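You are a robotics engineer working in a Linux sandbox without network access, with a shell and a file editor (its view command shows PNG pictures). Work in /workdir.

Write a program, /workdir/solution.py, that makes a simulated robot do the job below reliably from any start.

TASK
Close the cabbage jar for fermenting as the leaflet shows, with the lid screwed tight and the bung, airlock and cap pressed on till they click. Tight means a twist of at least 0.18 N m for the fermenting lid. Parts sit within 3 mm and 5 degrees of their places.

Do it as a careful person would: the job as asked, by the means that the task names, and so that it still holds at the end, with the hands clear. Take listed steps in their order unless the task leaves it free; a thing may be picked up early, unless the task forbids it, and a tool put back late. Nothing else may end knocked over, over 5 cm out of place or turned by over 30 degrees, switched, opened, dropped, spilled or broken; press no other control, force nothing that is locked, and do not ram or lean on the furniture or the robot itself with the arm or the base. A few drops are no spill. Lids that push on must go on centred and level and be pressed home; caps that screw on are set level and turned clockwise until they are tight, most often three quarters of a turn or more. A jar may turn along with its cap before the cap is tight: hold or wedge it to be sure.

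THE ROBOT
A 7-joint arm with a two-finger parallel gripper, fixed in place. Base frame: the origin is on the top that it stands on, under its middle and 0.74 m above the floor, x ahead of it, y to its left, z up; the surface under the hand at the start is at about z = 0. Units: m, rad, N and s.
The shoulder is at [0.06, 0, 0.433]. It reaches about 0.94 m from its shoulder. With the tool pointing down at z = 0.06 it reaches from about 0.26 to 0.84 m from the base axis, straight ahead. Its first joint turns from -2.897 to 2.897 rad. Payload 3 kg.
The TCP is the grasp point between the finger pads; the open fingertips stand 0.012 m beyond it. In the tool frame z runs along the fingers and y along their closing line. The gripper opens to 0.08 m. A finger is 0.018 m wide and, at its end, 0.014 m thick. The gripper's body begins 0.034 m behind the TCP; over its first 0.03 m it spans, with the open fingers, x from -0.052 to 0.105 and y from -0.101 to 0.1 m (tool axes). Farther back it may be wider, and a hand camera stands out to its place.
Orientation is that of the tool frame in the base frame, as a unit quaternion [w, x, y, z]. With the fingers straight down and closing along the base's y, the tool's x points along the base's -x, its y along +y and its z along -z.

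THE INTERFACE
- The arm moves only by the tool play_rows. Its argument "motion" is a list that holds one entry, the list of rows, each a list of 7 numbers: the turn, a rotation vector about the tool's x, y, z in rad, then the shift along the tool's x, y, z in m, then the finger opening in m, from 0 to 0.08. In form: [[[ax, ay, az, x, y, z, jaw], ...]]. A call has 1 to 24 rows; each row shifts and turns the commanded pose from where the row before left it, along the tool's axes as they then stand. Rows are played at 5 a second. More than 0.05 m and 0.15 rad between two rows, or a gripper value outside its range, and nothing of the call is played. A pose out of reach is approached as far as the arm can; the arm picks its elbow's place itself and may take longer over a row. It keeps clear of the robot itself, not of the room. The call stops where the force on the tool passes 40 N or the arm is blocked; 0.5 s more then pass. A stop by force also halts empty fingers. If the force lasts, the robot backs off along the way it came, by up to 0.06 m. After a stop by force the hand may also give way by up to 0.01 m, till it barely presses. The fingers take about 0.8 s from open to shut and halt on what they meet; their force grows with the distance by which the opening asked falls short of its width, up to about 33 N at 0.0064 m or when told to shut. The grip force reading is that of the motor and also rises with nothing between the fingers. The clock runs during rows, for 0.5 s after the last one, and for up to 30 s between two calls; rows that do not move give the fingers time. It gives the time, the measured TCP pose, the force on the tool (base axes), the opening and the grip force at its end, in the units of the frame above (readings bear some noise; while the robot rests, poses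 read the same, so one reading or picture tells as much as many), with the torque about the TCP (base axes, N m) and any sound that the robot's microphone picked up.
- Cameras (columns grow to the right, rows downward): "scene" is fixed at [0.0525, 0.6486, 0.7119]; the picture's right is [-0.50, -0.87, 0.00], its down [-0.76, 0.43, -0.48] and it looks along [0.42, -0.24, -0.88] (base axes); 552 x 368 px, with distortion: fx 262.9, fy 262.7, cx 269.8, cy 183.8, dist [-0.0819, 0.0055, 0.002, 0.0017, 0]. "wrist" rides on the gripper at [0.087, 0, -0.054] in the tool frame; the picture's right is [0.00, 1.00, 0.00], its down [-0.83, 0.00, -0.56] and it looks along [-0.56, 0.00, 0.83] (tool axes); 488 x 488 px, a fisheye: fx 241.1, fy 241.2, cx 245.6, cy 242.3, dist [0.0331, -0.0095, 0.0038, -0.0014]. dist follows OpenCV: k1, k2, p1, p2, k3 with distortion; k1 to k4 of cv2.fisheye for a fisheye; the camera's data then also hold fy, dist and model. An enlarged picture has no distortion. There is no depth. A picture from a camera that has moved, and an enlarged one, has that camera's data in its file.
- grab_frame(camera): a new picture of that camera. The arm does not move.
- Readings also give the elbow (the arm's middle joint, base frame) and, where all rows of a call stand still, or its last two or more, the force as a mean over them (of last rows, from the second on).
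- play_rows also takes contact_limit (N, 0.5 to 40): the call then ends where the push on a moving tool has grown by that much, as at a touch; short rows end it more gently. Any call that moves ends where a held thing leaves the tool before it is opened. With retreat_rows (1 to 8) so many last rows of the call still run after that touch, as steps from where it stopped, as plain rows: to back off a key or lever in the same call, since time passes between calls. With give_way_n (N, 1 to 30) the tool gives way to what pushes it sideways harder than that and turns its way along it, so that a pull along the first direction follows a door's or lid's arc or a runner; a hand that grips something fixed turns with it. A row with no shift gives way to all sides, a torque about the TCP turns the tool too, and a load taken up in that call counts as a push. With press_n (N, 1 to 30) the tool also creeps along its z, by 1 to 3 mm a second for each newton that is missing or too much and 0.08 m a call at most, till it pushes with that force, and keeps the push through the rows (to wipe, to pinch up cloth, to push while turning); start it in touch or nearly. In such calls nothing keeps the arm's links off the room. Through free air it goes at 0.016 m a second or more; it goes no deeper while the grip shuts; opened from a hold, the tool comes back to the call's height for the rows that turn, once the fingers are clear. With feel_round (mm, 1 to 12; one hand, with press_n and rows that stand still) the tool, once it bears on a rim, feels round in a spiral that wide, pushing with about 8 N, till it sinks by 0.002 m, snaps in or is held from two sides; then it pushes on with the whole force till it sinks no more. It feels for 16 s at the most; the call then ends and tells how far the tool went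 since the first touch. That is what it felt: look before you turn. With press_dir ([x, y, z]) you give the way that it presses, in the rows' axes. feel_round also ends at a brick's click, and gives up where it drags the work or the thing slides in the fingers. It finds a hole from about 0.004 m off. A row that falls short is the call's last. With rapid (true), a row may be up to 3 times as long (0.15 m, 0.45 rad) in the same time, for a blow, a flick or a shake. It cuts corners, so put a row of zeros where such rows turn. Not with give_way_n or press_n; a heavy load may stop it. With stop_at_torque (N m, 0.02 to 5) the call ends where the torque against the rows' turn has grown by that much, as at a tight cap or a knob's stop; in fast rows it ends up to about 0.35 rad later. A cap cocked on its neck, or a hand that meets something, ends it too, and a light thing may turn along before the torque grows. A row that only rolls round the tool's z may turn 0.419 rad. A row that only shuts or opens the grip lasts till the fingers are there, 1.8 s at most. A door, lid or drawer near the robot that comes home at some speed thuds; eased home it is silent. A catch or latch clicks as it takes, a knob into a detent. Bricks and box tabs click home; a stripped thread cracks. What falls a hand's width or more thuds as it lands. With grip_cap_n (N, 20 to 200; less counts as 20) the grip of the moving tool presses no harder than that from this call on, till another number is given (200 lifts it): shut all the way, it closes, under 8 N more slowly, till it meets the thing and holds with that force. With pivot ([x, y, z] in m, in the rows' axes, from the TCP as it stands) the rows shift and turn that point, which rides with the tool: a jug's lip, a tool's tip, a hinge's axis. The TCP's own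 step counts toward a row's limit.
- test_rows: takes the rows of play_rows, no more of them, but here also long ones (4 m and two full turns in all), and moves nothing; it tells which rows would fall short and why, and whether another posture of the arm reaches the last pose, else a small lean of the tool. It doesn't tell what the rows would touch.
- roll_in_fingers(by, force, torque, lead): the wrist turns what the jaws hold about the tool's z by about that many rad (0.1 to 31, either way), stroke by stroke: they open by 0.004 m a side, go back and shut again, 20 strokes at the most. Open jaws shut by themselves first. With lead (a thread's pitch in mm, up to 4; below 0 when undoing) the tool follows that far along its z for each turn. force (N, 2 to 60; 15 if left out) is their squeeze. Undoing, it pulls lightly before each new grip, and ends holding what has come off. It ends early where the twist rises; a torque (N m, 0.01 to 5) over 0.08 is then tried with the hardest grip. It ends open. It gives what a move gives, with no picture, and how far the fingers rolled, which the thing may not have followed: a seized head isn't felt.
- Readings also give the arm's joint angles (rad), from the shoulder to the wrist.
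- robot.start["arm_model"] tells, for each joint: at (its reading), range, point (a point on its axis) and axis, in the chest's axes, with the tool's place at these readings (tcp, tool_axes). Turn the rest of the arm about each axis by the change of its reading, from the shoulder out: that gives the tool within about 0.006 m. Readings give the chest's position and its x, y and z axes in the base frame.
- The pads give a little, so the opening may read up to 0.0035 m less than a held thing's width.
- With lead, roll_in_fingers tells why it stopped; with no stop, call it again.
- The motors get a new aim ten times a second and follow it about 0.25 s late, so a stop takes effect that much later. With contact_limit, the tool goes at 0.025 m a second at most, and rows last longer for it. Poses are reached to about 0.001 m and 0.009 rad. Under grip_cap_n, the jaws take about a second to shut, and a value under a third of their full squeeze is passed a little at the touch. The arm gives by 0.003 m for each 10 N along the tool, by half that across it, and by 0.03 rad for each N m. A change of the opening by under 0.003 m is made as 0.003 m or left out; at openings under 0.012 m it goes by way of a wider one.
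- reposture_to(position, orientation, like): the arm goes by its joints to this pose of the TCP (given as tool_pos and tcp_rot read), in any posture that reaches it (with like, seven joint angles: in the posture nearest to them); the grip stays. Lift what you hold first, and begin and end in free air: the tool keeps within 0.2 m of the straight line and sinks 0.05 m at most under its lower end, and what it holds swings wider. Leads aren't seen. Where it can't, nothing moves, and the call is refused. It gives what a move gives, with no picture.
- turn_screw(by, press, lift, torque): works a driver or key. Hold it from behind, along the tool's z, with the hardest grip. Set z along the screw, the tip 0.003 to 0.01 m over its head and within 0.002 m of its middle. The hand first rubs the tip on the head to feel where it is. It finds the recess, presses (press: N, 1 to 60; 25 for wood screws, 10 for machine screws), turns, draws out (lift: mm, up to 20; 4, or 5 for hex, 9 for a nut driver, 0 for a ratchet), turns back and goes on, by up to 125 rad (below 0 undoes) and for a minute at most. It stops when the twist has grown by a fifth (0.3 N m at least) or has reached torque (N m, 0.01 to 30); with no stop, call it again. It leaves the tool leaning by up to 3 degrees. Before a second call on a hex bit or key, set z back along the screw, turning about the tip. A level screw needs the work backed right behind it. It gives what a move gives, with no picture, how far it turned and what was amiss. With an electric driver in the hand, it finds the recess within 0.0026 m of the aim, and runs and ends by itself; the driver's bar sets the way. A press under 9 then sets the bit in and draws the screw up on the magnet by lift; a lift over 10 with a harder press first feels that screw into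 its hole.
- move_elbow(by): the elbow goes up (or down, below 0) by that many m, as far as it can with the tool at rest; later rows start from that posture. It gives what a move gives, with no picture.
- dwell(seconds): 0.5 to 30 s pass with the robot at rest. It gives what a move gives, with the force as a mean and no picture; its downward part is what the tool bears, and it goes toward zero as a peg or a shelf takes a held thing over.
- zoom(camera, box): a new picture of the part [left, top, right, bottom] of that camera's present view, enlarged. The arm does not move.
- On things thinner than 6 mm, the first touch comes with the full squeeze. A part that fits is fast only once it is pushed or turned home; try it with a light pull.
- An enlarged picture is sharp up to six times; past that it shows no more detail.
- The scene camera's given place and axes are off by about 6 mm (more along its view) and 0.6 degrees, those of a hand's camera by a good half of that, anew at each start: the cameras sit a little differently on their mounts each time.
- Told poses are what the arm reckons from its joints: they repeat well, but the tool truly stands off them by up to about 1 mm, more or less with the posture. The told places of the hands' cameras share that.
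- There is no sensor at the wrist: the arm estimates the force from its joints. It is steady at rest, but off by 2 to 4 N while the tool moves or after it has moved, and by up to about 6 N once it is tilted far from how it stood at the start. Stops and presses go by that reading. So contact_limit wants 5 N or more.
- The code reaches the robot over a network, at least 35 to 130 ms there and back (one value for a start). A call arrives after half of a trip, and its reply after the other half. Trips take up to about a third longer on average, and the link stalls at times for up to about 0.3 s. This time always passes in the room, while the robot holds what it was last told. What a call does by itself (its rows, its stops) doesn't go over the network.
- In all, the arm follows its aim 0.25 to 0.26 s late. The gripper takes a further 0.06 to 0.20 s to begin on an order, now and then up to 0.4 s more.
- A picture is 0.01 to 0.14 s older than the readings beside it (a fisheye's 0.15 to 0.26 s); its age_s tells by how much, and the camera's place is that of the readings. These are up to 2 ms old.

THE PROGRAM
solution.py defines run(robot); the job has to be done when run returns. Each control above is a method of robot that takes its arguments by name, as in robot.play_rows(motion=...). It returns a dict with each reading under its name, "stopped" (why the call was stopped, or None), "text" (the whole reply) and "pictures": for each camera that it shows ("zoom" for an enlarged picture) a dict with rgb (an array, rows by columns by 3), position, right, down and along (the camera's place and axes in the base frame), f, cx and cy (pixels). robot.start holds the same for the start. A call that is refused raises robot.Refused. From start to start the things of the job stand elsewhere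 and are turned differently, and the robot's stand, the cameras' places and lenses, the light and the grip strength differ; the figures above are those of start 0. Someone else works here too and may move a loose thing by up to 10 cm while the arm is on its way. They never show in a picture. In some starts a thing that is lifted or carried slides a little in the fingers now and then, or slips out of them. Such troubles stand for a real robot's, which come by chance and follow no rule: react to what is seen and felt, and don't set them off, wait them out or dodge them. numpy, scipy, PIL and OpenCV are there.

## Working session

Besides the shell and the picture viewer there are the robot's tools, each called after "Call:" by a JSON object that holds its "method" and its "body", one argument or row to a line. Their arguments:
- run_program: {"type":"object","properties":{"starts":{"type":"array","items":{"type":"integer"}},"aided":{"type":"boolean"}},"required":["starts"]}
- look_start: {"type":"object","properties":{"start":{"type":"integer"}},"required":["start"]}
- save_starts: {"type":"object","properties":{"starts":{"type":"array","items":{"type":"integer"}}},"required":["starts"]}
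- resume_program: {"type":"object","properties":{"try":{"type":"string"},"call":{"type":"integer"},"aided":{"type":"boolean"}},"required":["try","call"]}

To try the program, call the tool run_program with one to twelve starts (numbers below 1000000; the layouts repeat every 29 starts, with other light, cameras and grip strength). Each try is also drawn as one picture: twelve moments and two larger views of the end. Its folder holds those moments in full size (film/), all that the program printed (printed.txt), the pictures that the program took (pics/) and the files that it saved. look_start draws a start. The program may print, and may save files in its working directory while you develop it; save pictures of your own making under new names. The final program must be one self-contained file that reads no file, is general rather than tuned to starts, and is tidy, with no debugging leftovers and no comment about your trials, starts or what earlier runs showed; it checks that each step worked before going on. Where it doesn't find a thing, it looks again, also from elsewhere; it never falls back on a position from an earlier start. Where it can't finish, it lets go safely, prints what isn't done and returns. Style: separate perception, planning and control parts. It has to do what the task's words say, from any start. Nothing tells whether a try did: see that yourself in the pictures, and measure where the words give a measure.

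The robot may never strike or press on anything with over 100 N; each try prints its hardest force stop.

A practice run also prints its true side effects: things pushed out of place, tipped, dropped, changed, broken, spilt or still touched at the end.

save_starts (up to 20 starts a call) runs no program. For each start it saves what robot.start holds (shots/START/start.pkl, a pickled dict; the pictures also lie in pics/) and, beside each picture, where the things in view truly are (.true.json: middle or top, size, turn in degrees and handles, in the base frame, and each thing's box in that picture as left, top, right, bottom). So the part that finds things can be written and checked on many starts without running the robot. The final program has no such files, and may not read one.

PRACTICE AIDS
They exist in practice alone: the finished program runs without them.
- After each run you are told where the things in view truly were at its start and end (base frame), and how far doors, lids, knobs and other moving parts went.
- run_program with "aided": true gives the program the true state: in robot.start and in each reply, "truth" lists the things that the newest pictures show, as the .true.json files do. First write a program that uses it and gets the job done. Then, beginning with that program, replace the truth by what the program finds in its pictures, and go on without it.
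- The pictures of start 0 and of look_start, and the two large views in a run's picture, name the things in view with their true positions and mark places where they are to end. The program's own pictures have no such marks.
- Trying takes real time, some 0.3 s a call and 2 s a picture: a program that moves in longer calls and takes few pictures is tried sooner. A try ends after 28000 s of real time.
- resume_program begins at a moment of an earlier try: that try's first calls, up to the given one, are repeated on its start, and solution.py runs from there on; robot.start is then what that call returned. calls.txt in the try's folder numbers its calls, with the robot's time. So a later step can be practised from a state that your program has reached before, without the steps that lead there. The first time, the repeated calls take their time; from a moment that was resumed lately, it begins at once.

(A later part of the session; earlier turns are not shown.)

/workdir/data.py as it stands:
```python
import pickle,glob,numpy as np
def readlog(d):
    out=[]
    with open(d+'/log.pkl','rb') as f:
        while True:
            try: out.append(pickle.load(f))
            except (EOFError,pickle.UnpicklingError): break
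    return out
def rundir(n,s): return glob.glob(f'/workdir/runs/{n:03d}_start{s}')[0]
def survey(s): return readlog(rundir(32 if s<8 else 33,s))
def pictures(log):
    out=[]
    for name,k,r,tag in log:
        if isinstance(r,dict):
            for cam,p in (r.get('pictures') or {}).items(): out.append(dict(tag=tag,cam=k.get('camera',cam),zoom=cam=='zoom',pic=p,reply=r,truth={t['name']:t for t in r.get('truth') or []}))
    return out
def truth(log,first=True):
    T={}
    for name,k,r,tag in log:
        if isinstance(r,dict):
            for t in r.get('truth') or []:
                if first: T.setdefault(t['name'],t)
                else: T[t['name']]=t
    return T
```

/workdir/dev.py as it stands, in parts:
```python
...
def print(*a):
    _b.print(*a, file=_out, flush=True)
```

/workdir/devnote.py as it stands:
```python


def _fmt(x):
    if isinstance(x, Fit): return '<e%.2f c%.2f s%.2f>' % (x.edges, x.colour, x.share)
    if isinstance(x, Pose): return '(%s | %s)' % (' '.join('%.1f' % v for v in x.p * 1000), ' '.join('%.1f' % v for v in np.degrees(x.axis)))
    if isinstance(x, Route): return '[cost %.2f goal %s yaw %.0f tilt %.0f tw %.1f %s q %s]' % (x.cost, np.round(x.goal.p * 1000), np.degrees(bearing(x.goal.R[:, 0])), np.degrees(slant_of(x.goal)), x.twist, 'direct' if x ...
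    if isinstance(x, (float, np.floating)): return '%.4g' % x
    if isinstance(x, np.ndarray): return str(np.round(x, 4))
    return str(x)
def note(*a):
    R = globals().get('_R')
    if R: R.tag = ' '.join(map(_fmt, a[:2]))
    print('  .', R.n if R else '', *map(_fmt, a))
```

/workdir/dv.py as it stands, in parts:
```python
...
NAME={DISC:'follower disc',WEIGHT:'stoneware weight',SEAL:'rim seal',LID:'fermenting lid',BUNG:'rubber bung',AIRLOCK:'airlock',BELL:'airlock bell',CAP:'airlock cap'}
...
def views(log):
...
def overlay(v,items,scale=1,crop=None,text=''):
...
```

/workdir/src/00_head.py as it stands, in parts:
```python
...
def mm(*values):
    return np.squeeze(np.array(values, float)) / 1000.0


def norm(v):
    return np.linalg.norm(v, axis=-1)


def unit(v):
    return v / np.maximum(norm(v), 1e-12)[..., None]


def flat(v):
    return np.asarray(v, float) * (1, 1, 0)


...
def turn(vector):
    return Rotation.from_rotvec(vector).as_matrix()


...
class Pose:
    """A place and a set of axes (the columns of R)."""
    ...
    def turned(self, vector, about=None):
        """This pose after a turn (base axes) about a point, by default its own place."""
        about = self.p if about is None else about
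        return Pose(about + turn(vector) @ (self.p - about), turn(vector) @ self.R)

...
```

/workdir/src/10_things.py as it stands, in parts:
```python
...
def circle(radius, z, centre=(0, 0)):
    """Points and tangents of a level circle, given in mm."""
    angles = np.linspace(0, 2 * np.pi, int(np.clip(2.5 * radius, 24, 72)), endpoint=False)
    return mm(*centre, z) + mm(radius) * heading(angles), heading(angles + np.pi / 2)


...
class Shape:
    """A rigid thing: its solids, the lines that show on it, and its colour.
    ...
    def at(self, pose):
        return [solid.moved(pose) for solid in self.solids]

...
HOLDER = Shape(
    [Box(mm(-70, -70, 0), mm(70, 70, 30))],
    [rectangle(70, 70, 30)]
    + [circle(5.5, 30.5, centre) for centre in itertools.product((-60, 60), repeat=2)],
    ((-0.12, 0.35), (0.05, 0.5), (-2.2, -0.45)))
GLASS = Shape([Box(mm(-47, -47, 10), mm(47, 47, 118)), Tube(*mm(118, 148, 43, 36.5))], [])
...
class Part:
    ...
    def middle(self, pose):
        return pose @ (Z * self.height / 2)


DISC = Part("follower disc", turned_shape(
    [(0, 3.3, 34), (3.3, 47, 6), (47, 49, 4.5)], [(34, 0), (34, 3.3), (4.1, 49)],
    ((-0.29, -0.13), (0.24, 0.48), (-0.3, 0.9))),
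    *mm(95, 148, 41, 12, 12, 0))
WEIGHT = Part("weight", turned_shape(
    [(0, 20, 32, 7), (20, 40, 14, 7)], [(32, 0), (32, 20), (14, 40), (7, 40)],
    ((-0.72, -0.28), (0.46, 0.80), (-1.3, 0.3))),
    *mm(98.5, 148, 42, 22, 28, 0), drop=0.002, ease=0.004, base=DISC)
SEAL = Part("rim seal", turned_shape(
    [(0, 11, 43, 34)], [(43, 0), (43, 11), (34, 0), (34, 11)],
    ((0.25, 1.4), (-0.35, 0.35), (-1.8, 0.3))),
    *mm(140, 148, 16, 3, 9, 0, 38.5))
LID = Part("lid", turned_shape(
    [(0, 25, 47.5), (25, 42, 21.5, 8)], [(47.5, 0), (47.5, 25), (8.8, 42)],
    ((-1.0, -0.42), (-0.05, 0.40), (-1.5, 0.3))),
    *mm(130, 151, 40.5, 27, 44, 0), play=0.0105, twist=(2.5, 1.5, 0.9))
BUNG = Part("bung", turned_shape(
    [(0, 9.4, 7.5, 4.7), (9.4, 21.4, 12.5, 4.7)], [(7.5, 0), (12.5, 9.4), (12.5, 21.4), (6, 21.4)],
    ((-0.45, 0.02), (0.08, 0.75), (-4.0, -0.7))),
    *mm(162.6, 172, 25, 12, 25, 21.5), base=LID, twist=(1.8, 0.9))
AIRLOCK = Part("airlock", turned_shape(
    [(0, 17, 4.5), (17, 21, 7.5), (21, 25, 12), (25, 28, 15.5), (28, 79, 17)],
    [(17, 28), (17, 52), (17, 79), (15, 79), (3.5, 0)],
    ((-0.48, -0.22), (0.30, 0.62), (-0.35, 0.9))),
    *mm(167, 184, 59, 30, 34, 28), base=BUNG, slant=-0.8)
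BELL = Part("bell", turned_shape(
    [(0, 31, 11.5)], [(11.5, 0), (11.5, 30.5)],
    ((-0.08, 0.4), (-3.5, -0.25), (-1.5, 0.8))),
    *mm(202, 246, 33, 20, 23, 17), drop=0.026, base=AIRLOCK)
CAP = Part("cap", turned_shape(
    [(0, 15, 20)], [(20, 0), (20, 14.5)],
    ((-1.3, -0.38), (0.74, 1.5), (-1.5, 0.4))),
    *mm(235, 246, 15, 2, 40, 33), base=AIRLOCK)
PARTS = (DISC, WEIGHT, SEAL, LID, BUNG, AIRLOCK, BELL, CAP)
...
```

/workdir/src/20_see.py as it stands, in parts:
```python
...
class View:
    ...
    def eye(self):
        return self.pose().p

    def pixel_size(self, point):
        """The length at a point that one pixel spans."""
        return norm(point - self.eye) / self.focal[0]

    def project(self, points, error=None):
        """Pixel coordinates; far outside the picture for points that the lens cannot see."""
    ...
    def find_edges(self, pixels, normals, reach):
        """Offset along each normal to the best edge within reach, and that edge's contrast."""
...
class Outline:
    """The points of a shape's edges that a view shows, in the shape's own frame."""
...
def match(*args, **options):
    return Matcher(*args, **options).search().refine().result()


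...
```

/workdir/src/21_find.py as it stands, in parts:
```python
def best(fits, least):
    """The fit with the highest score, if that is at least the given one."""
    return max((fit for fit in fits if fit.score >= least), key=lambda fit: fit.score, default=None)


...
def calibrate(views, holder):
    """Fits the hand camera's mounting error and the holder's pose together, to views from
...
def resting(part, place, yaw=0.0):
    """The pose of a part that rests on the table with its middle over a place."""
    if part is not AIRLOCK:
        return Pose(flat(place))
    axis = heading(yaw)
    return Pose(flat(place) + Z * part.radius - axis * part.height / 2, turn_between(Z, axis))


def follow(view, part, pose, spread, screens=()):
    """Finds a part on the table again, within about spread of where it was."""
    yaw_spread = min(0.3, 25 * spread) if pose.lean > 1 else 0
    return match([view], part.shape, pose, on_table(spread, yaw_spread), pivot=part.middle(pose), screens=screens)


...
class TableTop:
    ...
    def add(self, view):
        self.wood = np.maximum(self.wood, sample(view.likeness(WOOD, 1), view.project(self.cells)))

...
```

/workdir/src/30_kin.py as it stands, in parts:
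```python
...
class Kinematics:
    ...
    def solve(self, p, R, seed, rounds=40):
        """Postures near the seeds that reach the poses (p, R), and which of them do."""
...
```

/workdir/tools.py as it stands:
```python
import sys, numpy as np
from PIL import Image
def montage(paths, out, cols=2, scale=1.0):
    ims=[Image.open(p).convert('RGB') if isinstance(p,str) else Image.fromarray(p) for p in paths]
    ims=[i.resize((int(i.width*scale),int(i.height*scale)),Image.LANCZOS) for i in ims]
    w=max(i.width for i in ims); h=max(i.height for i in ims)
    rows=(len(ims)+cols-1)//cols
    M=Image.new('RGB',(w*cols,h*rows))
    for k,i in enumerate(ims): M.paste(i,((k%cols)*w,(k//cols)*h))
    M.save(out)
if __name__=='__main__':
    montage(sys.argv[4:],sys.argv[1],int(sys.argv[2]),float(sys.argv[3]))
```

View /workdir/tmp/m1.png

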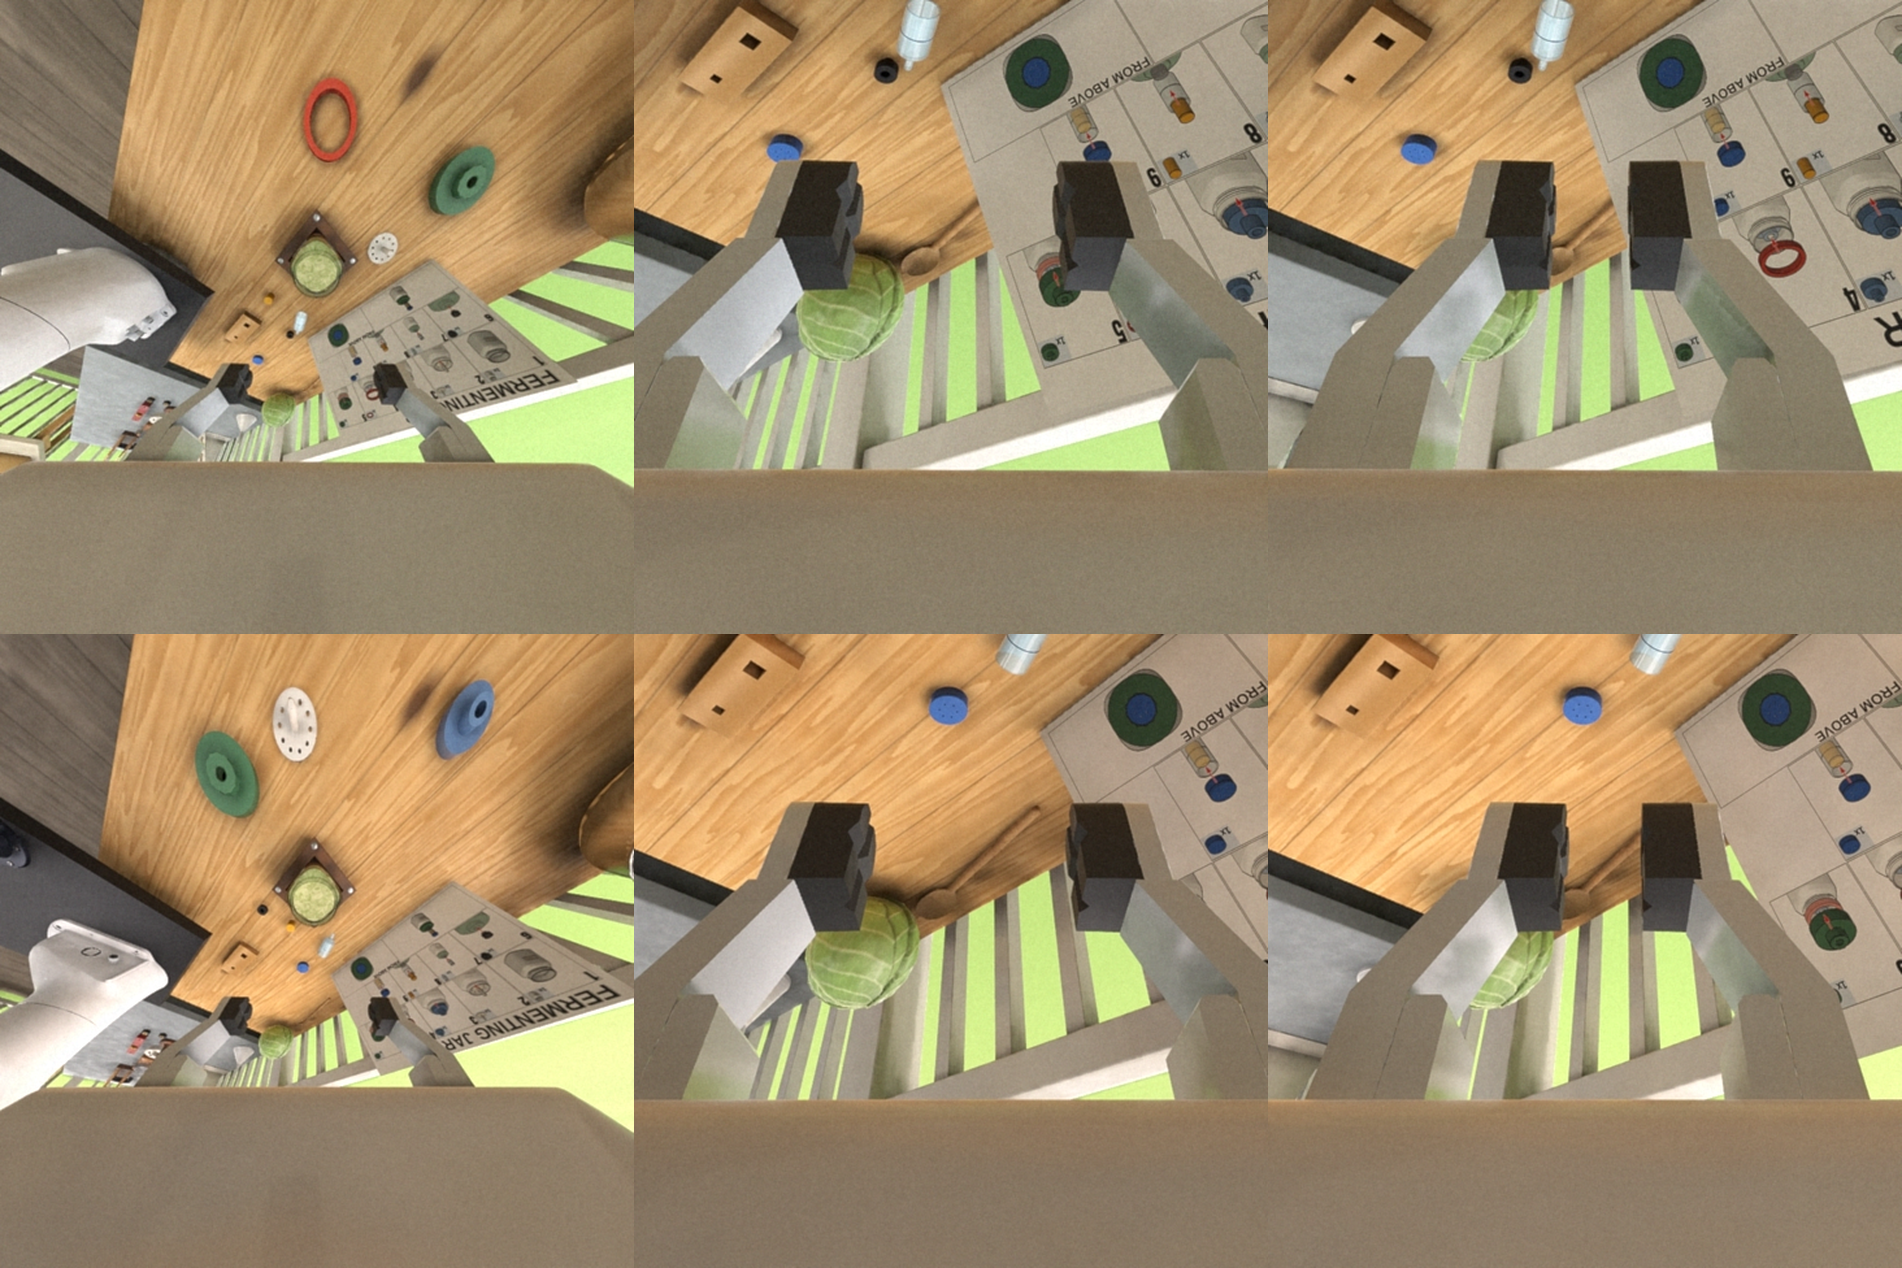

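```bash
cd /workdir; cat > t15.py <<'E'
from dv import *
BY={p.name:p for p in PARTS}
def load(s,run=35):
    log=readlog(rundir(run,s)); V=views(log); T=truth(log)
    zs=[v for v in V if v.zoom]
    h=calibrate(zs[:3],Pose(flat(T['cabbage jar']['centre']),turn(Z*np.radians(T['cabbage jar']['yaw']))))
    looks=[]
    for v in zs:
        if v.tag.startswith('look'):
            p=BY[v.tag[5:]]; t=v.truth.get(NAME[p]) or T[NAME[p]]
            if p is AIRLOCK:
                f=best([follow(v,p,resting(p,np.array(t['centre']),y),0.004) for y in np.radians(t['yaw'])+np.arange(4)*np.pi/2],0); pose=f.pose
            else: pose=Pose(flat(t['centre']))
            looks.append((v,p,pose))
    return V,h,looks
if __name__=='__main__':
    ims=[]
    for s in (0,14):
        V,h,looks=load(s); seen=set()
        for v,p,pose in looks:
            if p in seen and p is not AIRLOCK or p in (DISC,WEIGHT): continue
            seen.add(p)
            f=match([v],p.shape,pose,(0.002,0.002,0.003,0,0,0))
            ims.append(overlay(v,[(p.shape,f.pose)],crop=(p.middle(pose),p.shape.size/2+0.012 if p is not SEAL and p is not LID else 0.056,470),text=S._fmt(f)+S._fmt(f.pose.p[2])))
    montage(ims,'tmp/m1.png',4,1)
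E
python t15.py
```

```text
(no output)
```

View /workdir/tmp/m1.png

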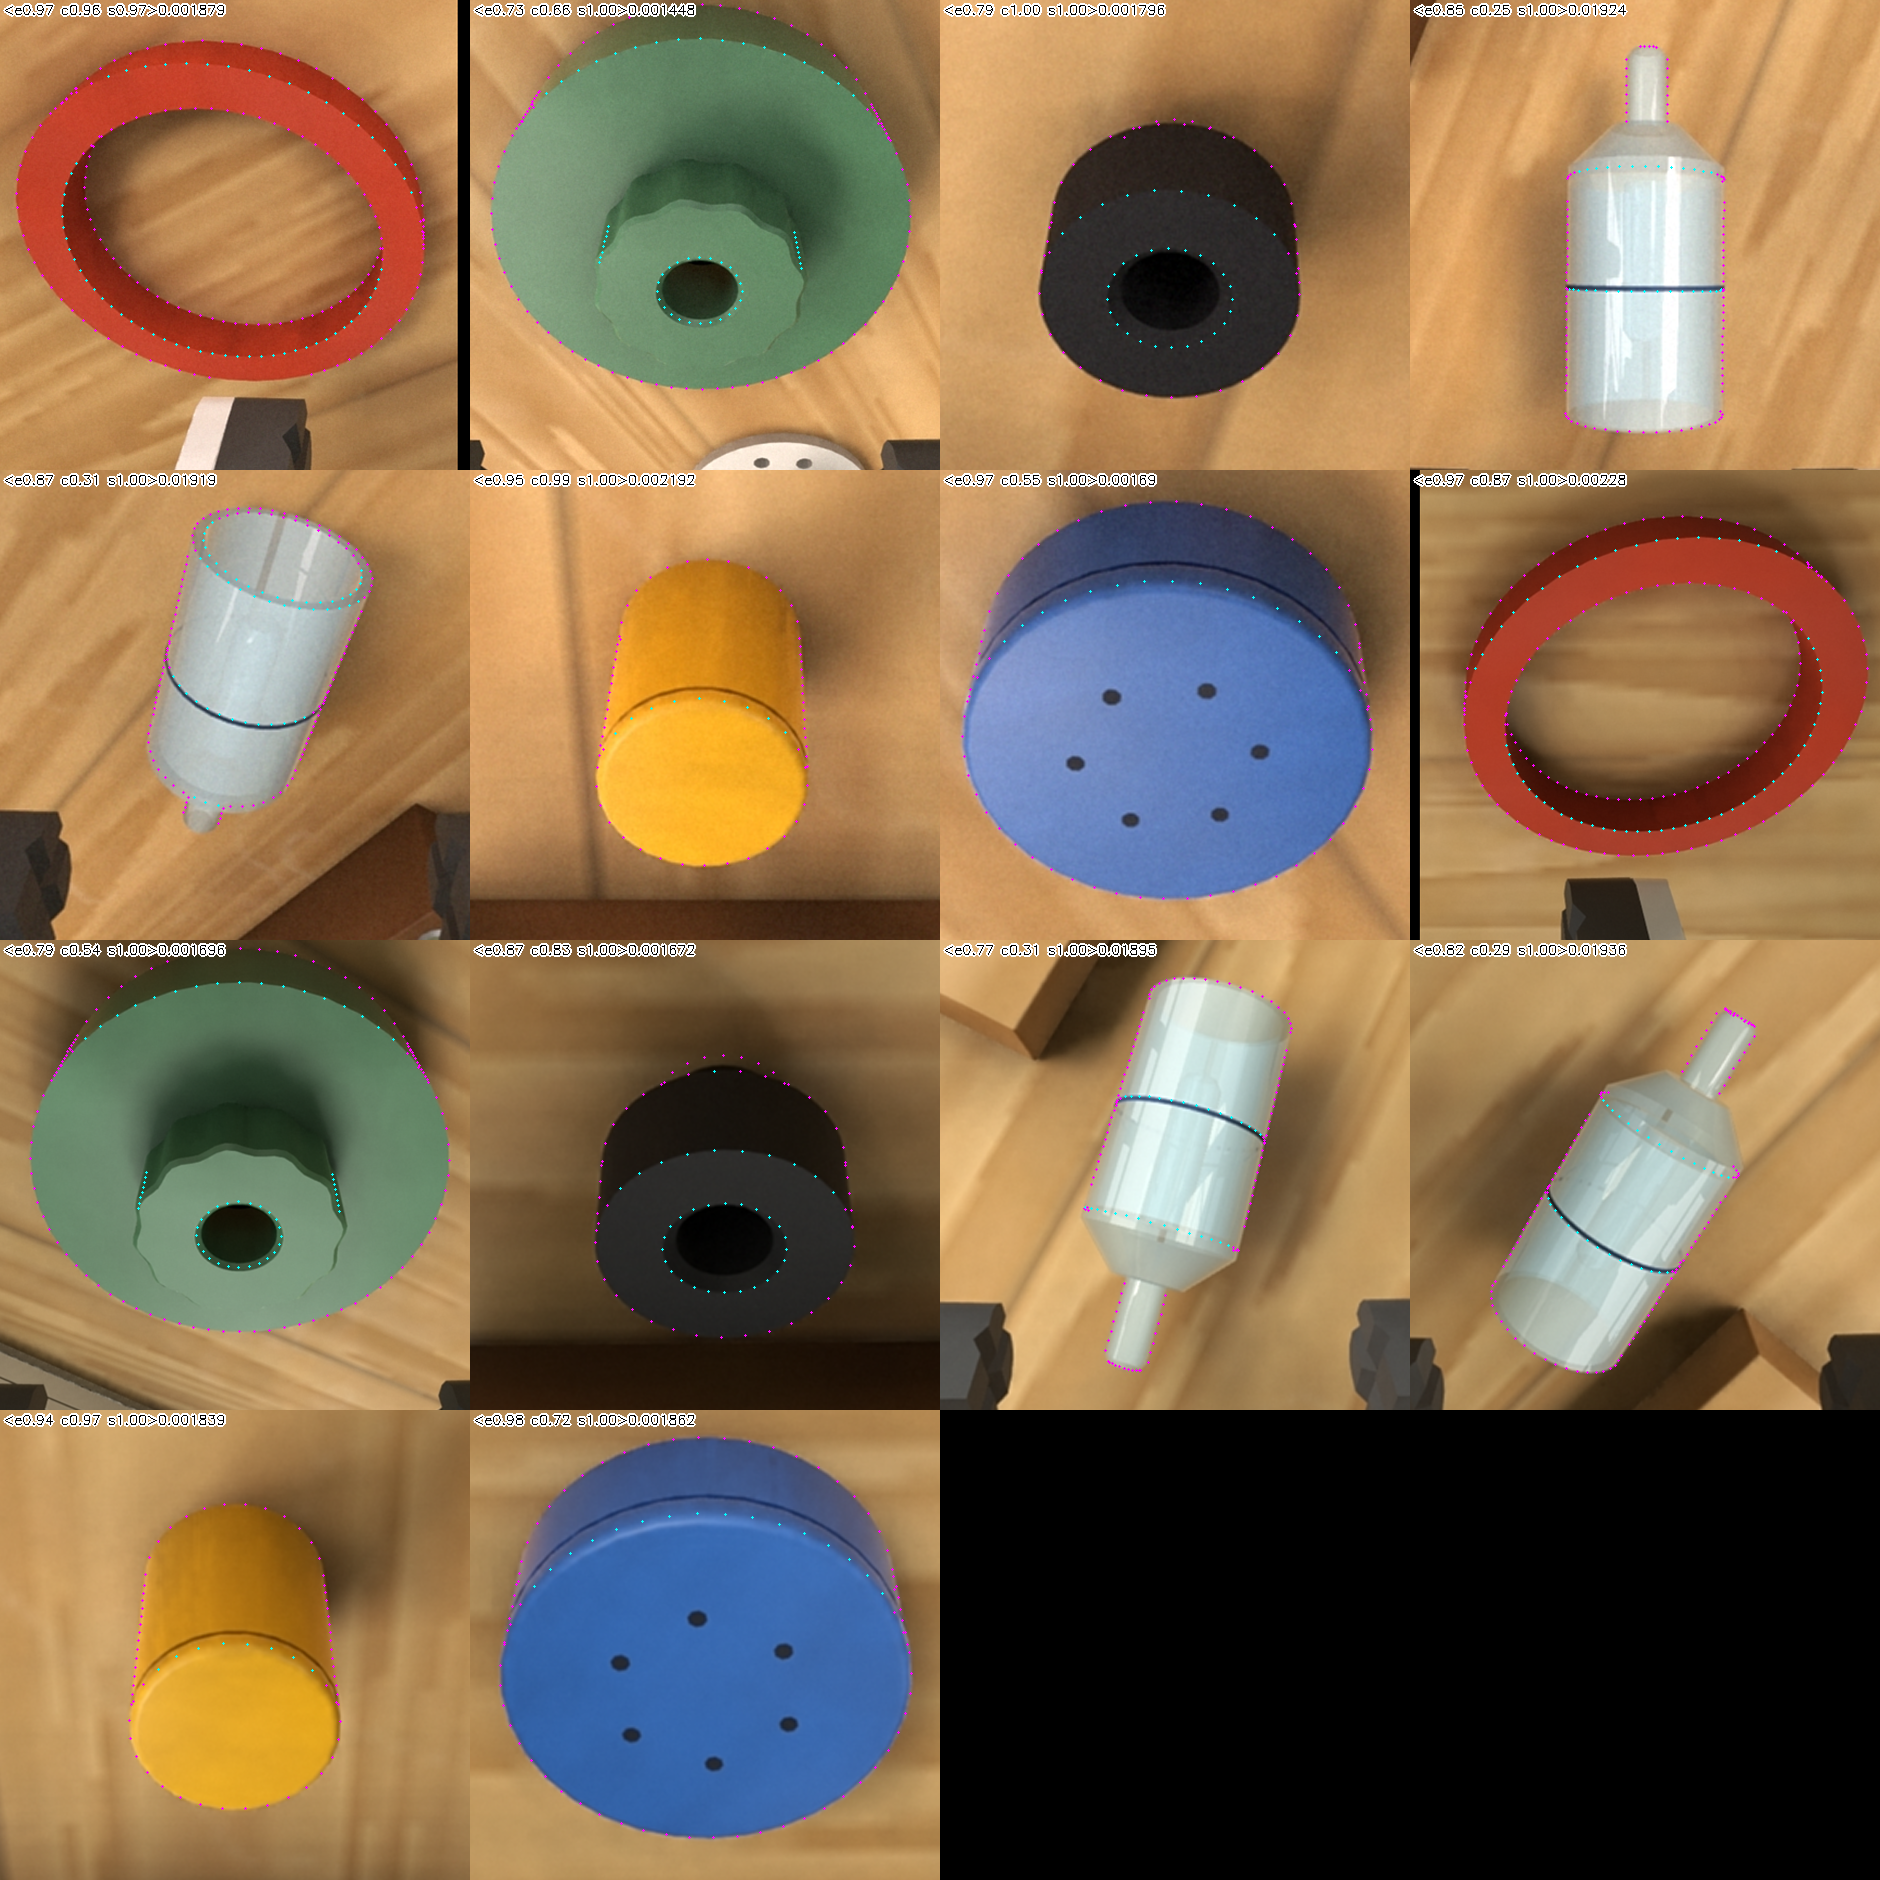

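```bash
cd /workdir; cat > t16.py <<'E'
# bundle: camera errors, part poses, rim dimensions
from t15 import *
import pickle
STARTS=(13,0,9,14)
RIMS={DISC:[(34,3.3),(34,0),(4.1,49)],WEIGHT:[(32,0),(32,20),(14,40),(7,40)],SEAL:[(43,0),(43,11),(34,0),(34,11)],LID:[(47.5,0),(47.5,25),(8,41)],
 BUNG:[(12.5,9.4),(12.5,21.4),(4.7,20)],BELL:[(11.5,0),(11.5,30.5)],CAP:[(20,0),(20,14.5)]}
obs=[]  # (start, view, kind, key, points(local), seen, normals, weight)
D={}
for s in STARTS:
    V,h,looks=load(s); D[s]=(V,h,looks)
    zs=[v for v in V if v.zoom]
    for v in zs[:3]:
        f=match([v],HOLDER,h,(0.003,0.003,0.003,0.005,0.005,0.005),screens=GLASS.at(h))
        for i,line in enumerate(HOLDER.lines):
            o=Outline(v,Shape(HOLDER.solids,[line]),f.pose,GLASS.at(h))
            if len(o.points)<4: continue
            off,c=v.find_edges(o.pixels,o.normals,2)
            obs.append((s,v,'H',min(i,1),o.points,o.pixels+off[:,None]*o.normals,o.normals,np.clip(c/8,0,1)))
    for v,p,pose in looks:
        if p is AIRLOCK: continue
        f=match([v],p.shape,pose,(0.002,0.002,0.003,0,0,0))
        for i,rim in enumerate(RIMS[p]):
            sh=Shape(p.shape.solids,[circle(*rim)]); sh.lines=[circle(*rim),]
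            o=Outline(v,p.shape.__class__(p.shape.solids,[circle(*rim)]+[(np.array([[0,0,p.shape.size]]),np.array([[1.,0,0]]))]),f.pose)
            k=(abs(norm(o.points[:,:2])-rim[0]/1000)<1e-6)&(abs(o.points[:,2]-rim[1]/1000)<1e-6)
            if k.sum()<4: continue
            off,c=v.find_edges(o.pixels[k],o.normals[k],3)
            obs.append((s,v,p,i,o.points[k],o.pixels[k]+off[:,None]*o.normals[k],o.normals[k],np.clip(c/8,0,1)))
idx={}; sig=[]
def par(key,sg):
    if key not in idx: idx[key]=slice(len(sig),len(sig)+len(sg)); sig.extend(sg)
    return idx[key]
pose0={}
for s in STARTS:
    for v,p,pose in D[s][2]: pose0[s,p]=pose
for s,v,kind,i,*_ in obs:
    par(('cam',s),[0.003]*3+[0.006]*3); par(('arm',id(v)),[0.00015]*3+[0.0003]*3); par(('table',s),[0.0005])
    if kind=='H': par(('H',s),[0.003,0.003,0.02]); par(('Hdim',i),[0.0005,0.0002,0.001])
    else: par((kind.name,s),[0.003,0.003,0.0003]); par((kind.name,'rim',i),[0.0001 if i==0 and kind in (DISC,WEIGHT,SEAL) else 0.0004,0.0006 if RIMS[kind][i][1] else 0.0003])
sig=np.array(sig)
def res1(x,ob):
    s,v,kind,i,pts,seen,nrm,w=ob
    if kind=='H':
        d=x[idx['Hdim',i]]; q=x[idx['H',s]]
        if i==0: P=pts+np.c_[(abs(pts[:,:2])>0.0699)*np.sign(pts[:,:2])*d[0],np.full(len(pts),d[2])]
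        else:
            c=np.sign(pts[:,:2])*0.06; P=pts+np.c_[np.sign(c)*d[1]+unit(pts[:,:2]-c)*d[0],np.full(len(pts),d[2])]
        W=(D[s][1].turned(Z*q[2])+(q[0],q[1],0))@P
    else:
        d=x[idx[kind.name,'rim',i]]; W=pose0[s,kind].p+x[idx[kind.name,s]]+pts+unit(flat(pts))*d[0]+Z*d[1]
    W=W+Z*x[idx['table',s]]; a=x[idx['arm',id(v)]]; W=(W-v.tool.p)@turn(a[3:]).T+v.tool.p+a[:3]
    return ((v.project(W,x[idx['cam',s]])-seen)*nrm).sum(1)*w*min(1,4/np.sqrt(len(w)))/0.3
def keys(ob):
    s,v,kind,i=ob[:4]
    return [('cam',s),('arm',id(v)),('table',s)]+([('H',s),('Hdim',i)] if kind=='H' else [(kind.name,s),(kind.name,'rim',i)])
u=np.zeros(len(sig))
for it in range(8):
    A=np.eye(len(sig)); b=-u.copy(); rs=[]
    for ob in obs:
        r=res1(u*sig,ob); cols=np.concatenate([np.arange(idx[k].start,idx[k].stop) for k in keys(ob)]); J=[]
        for c in cols:
            u2=u.copy(); u2[c]+=0.01; J.append((res1(u2*sig,ob)-r)/0.01)
        J=np.array(J).T; w=1/(1+(r/(1.5 if it>1 else 6))**2); A[np.ix_(cols,cols)]+=(J.T*w)@J; b[cols]-=(J.T*w)@r; rs.append(r)
    u+=np.linalg.solve(A,b)
print('median res',np.median(abs(np.concatenate(rs))))
x=u*sig; sd=np.sqrt(np.diag(np.linalg.inv(A)))*sig
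for k,sl in idx.items():
    if k[0] in('cam','table','Hdim'): print(k,np.round(x[sl]*1000,2),'+-',np.round(sd[sl]*1000,2), np.round(D[k[1]][0][1].camera.error*1000,1) if k[0]=='cam' else '')
    elif len(k)==3: print(k,np.round(x[sl]*1000+RIMS[BY[k[0]]][k[2]],2),'+-',np.round(sd[sl]*1000,2))
print('arm rms',np.round(1000*np.std([x[sl] for k,sl in idx.items() if k[0]=='arm'],0),2))
for s in STARTS: print(s,[(p.name[-4:],np.round(x[idx[p.name,s]]*1000,1).tolist()) for p in RIMS if (p.name,s) in idx], np.round((D[s][1].p+x[idx['H',s]])[:2]*1000,1))
pickle.dump({s:x[idx['cam',s]] for s in STARTS},open('tmp/cams.pkl','wb'))
E
time python t16.py
```

```text
median res 0.25264803846045486
('cam', 13) [ 2.81  1.11  7.06  1.19 -1.67 -1.35] +- [0.45 0.28 0.45 0.32 3.04 4.47] [ 2.3  0.4  4.5 -2.2 -0.3 -0.9]
('table', 13) [0.1] +- [0.48] 
('Hdim', 0) [0.24 0.   0.09] +- [0.09 0.2  0.4 ] 
('Hdim', 1) [-0.08 -0.66  1.31] +- [0.01 0.08 0.38] 
('follower disc', 'rim', 0) [34.13  3.91] +- [0.04 0.16]
('follower disc', 'rim', 1) [3.409e+01 1.000e-02] +- [0.04 0.16]
('follower disc', 'rim', 2) [ 4.01 49.14] +- [0.01 0.16]
('weight', 'rim', 0) [ 3.212e+01 -1.000e-02] +- [0.04 0.16]
('weight', 'rim', 1) [32.11 19.99] +- [0.04 0.15]
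('weight', 'rim', 2) [14.07 40.09] +- [0.02 0.15]
('weight', 'rim', 3) [ 7.11 40.09] +- [0.01 0.15]
('rim seal', 'rim', 0) [43.11  0.06] +- [0.06 0.15]
('rim seal', 'rim', 1) [43.13 11.03] +- [0.06 0.14]
('rim seal', 'rim', 2) [34.04  0.  ] +- [0.05 0.14]
('rim seal', 'rim', 3) [34.   11.05] +- [0.05 0.14]
('lid', 'rim', 0) [47.66  0.13] +- [0.07 0.18]
('lid', 'rim', 1) [47.62 24.21] +- [0.06 0.16]
('lid', 'rim', 2) [ 7.91 40.93] +- [0.01 0.16]
('bung', 'rim', 0) [12.5   9.27] +- [0.02 0.2 ]
('bung', 'rim', 1) [12.52 21.25] +- [0.02 0.19]
('bung', 'rim', 2) [ 4.74 20.08] +- [0.01 0.2 ]
('bell', 'rim', 0) [11.56  0.05] +- [0.03 0.2 ]
('bell', 'rim', 1) [11.46 30.43] +- [0.02 0.19]
('cap', 'rim', 0) [20.04 -0.07] +- [0.03 0.17]
('cap', 'rim', 1) [19.94 14.49] +- [0.03 0.17]
('cam', 0) [ 4.14 -0.3   2.76 -4.27  4.44 -2.9 ] +- [0.14 0.15 0.28 0.32 0.87 1.28] [ 4.7  0.3  0.9 -3.7  1.7  0.3]
('table', 0) [0.06] +- [0.28] 
('cam', 9) [-0.35  1.3  -2.6  -1.67  3.12  4.86] +- [0.42 0.25 0.41 0.32 2.7  3.96] [ 0.3  1.2 -3.9 -2.   2.7  1.6]
('table', 9) [0.32] +- [0.43] 
('cam', 14) [-0.59 -0.3   4.63 -6.61  0.61  4.  ] +- [0.29 0.16 0.3  0.32 1.92 2.8 ] [-0.2  0.2  3.  -6.3  0.8  0.6]
('table', 14) [0.26] +- [0.3] 
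arm rms [0.07 0.09 0.11 0.08 0.09 0.02]
13 [('disc', [0.8, 0.3, 0.1]), ('ight', [-0.2, 0.6, 0.1]), ('seal', [-0.1, 0.6, 0.2]), ('lid', [0.4, 0.1, -0.1]), ('bung', [0.7, -0.1, 0.1]), ('bell', [-0.0, -0.2, 0.1]), ('cap', [0.7, -0.6, 0.1])] [ 360.1 -255.3]
0 [('disc', [1.0, 0.1, 0.1]), ('ight', [0.4, -0.4, -0.0]), ('seal', [0.9, -0.5, -0.0]), ('lid', [0.8, -0.4, 0.0]), ('bung', [0.5, -0.5, 0.1]), ('bell', [-0.1, -0.3, 0.0]), ('cap', [0.4, -0.6, 0.2])] [256.1 459.3]
9 [('disc', [0.3, -0.5, -0.2]), ('ight', [-0.0, -0.2, -0.3]), ('seal', [0.5, -0.4, -0.5]), ('lid', [-0.0, -0.4, -0.3]), ('bung', [-0.3, -0.1, -0.2]), ('bell', [0.0, -0.8, -0.1]), ('cap', [0.0, 0.2, -0.3])] [434.9  73.9]
14 [('disc', [1.1, 0.0, 0.2]), ('ight', [0.6, 0.9, 0.3]), ('seal', [0.9, 0.5, 0.4]), ('lid', [0.9, 0.4, 0.3]), ('bung', [0.5, 1.2, 0.0]), ('bell', [0.6, -0.2, -0.0]), ('cap', [0.7, -0.2, 0.0])] [506.7 145.3]
real	0m19.475s
user	0m17.961s
sys	0m1.842s
```

```bash
cd /workdir; sed -i 's/\[0.0001 if i==0 and kind in (DISC,WEIGHT,SEAL) else 0.0004,/[0.00001 if kind in (DISC,WEIGHT,SEAL) and RIMS[kind][i][0]>20 else 0.0004,/; s/(34,3.3),(34,0)/(34,4),(34,0)/; s/(47.5,25)/(47.5,24.2)/' t16.py; python t16.py | head -36; cat > t17.py <<'E'
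from t15 import *
import pickle
C=pickle.load(open('tmp/cams.pkl','rb')); ims=[]
for s in (13,0):
    V=views(readlog(rundir(35,s))); V[1].camera.error=C[s]
    for v in [v for v in V if v.tag.startswith('fingers')][::3]:
        o=v.opening/2*1000
        for side in (1,-1):
            c=v.tool@mm(0,side*(o+5),0); px=v.project(c); h=0.022/v.pixel_size(c); sc=470/(2*h); og=px-h
            im=cv2.warpAffine(v.rgb,np.array([[sc,0,-og[0]*sc],[0,sc,-og[1]*sc]]),(470,470),flags=cv2.INTER_CUBIC)
            for x,y,z in itertools.product((9,-9),(0,8,14),(12,-9)):
                q=(v.project(v.tool@mm(x,side*(o+y),z))-og)*sc; cv2.circle(im,tuple(q.round().astype(int).tolist()),2,(255,0,255) if x>0 else (0,255,255),-1)
            ims.append(im)
montage(ims,'tmp/m1.png',4,1)
E
python t17.py
```

```text
median res 0.2615860270604308
('cam', 13) [ 2.81  1.12  7.5   1.27 -1.77 -1.21] +- [0.44 0.28 0.41 0.31 3.04 4.47] [ 2.3  0.4  4.5 -2.2 -0.3 -0.9]
('table', 13) [0.11] +- [0.48] 
('Hdim', 0) [0.07 0.   0.62] +- [0.06 0.2  0.35] 
('Hdim', 1) [-0.09 -0.81  1.85] +- [0.01 0.05 0.32] 
('follower disc', 'rim', 0) [34.01  4.01] +- [0.01 0.15]
('follower disc', 'rim', 1) [33.99  0.17] +- [0.01 0.16]
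('follower disc', 'rim', 2) [ 4.   49.09] +- [0.01 0.15]
('weight', 'rim', 0) [32.01  0.06] +- [0.01 0.15]
('weight', 'rim', 1) [32.   20.03] +- [0.01 0.15]
('weight', 'rim', 2) [14.02 40.06] +- [0.01 0.15]
('weight', 'rim', 3) [ 7.09 40.06] +- [0.   0.15]
('rim seal', 'rim', 0) [43.01 -0.05] +- [0.01 0.14]
('rim seal', 'rim', 1) [43.03 10.96] +- [0.01 0.14]
('rim seal', 'rim', 2) [33.99 -0.09] +- [0.01 0.14]
('rim seal', 'rim', 3) [33.96 10.96] +- [0.01 0.14]
('lid', 'rim', 0) [47.53  0.13] +- [0.04 0.18]
('lid', 'rim', 1) [47.49 24.15] +- [0.03 0.16]
('lid', 'rim', 2) [ 7.89 40.81] +- [0.01 0.16]
('bung', 'rim', 0) [12.47  9.27] +- [0.02 0.2 ]
('bung', 'rim', 1) [12.48 21.21] +- [0.01 0.19]
('bung', 'rim', 2) [ 4.73 20.04] +- [0.01 0.19]
('bell', 'rim', 0) [11.53  0.07] +- [0.02 0.2 ]
('bell', 'rim', 1) [11.42 30.36] +- [0.02 0.18]
('cap', 'rim', 0) [19.99 -0.08] +- [0.02 0.17]
('cap', 'rim', 1) [19.88 14.43] +- [0.02 0.17]
('cam', 0) [ 4.13 -0.27  3.16 -4.21  4.43 -2.86] +- [0.14 0.15 0.23 0.32 0.87 1.28] [ 4.7  0.3  0.9 -3.7  1.7  0.3]
('table', 0) [0.11] +- [0.28] 
('cam', 9) [-0.35  1.31 -2.16 -1.64  3.16  4.81] +- [0.42 0.25 0.37 0.32 2.7  3.96] [ 0.3  1.2 -3.9 -2.   2.7  1.6]
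('table', 9) [0.34] +- [0.43] 
('cam', 14) [-0.59 -0.28  5.04 -6.59  0.59  4.04] +- [0.29 0.16 0.25 0.31 1.92 2.8 ] [-0.2  0.2  3.  -6.3  0.8  0.6]
('table', 14) [0.3] +- [0.3] 
arm rms [0.07 0.09 0.11 0.08 0.09 0.02]
13 [('disc', [0.8, 0.3, 0.1]), ('ight', [-0.2, 0.6, 0.1]), ('seal', [0.0, 0.6, 0.1]), ('lid', [0.4, 0.1, -0.1]), ('bung', [0.7, -0.1, 0.1]), ('bell', [-0.0, -0.2, 0.1]), ('cap', [0.7, -0.6, 0.1])] [ 360.1 -255.2]
0 [('disc', [1.0, 0.1, 0.1]), ('ight', [0.4, -0.4, -0.0]), ('seal', [0.9, -0.6, -0.1]), ('lid', [0.8, -0.4, 0.1]), ('bung', [0.5, -0.5, 0.1]), ('bell', [-0.1, -0.3, 0.0]), ('cap', [0.4, -0.6, 0.1])] [256.1 459.3]
9 [('disc', [0.3, -0.5, -0.2]), ('ight', [-0.0, -0.2, -0.3]), ('seal', [0.4, -0.5, -0.5]), ('lid', [-0.0, -0.4, -0.3]), ('bung', [-0.3, -0.1, -0.3]), ('bell', [0.0, -0.8, -0.1]), ('cap', [0.0, 0.2, -0.3])] [434.9  73.9]
```

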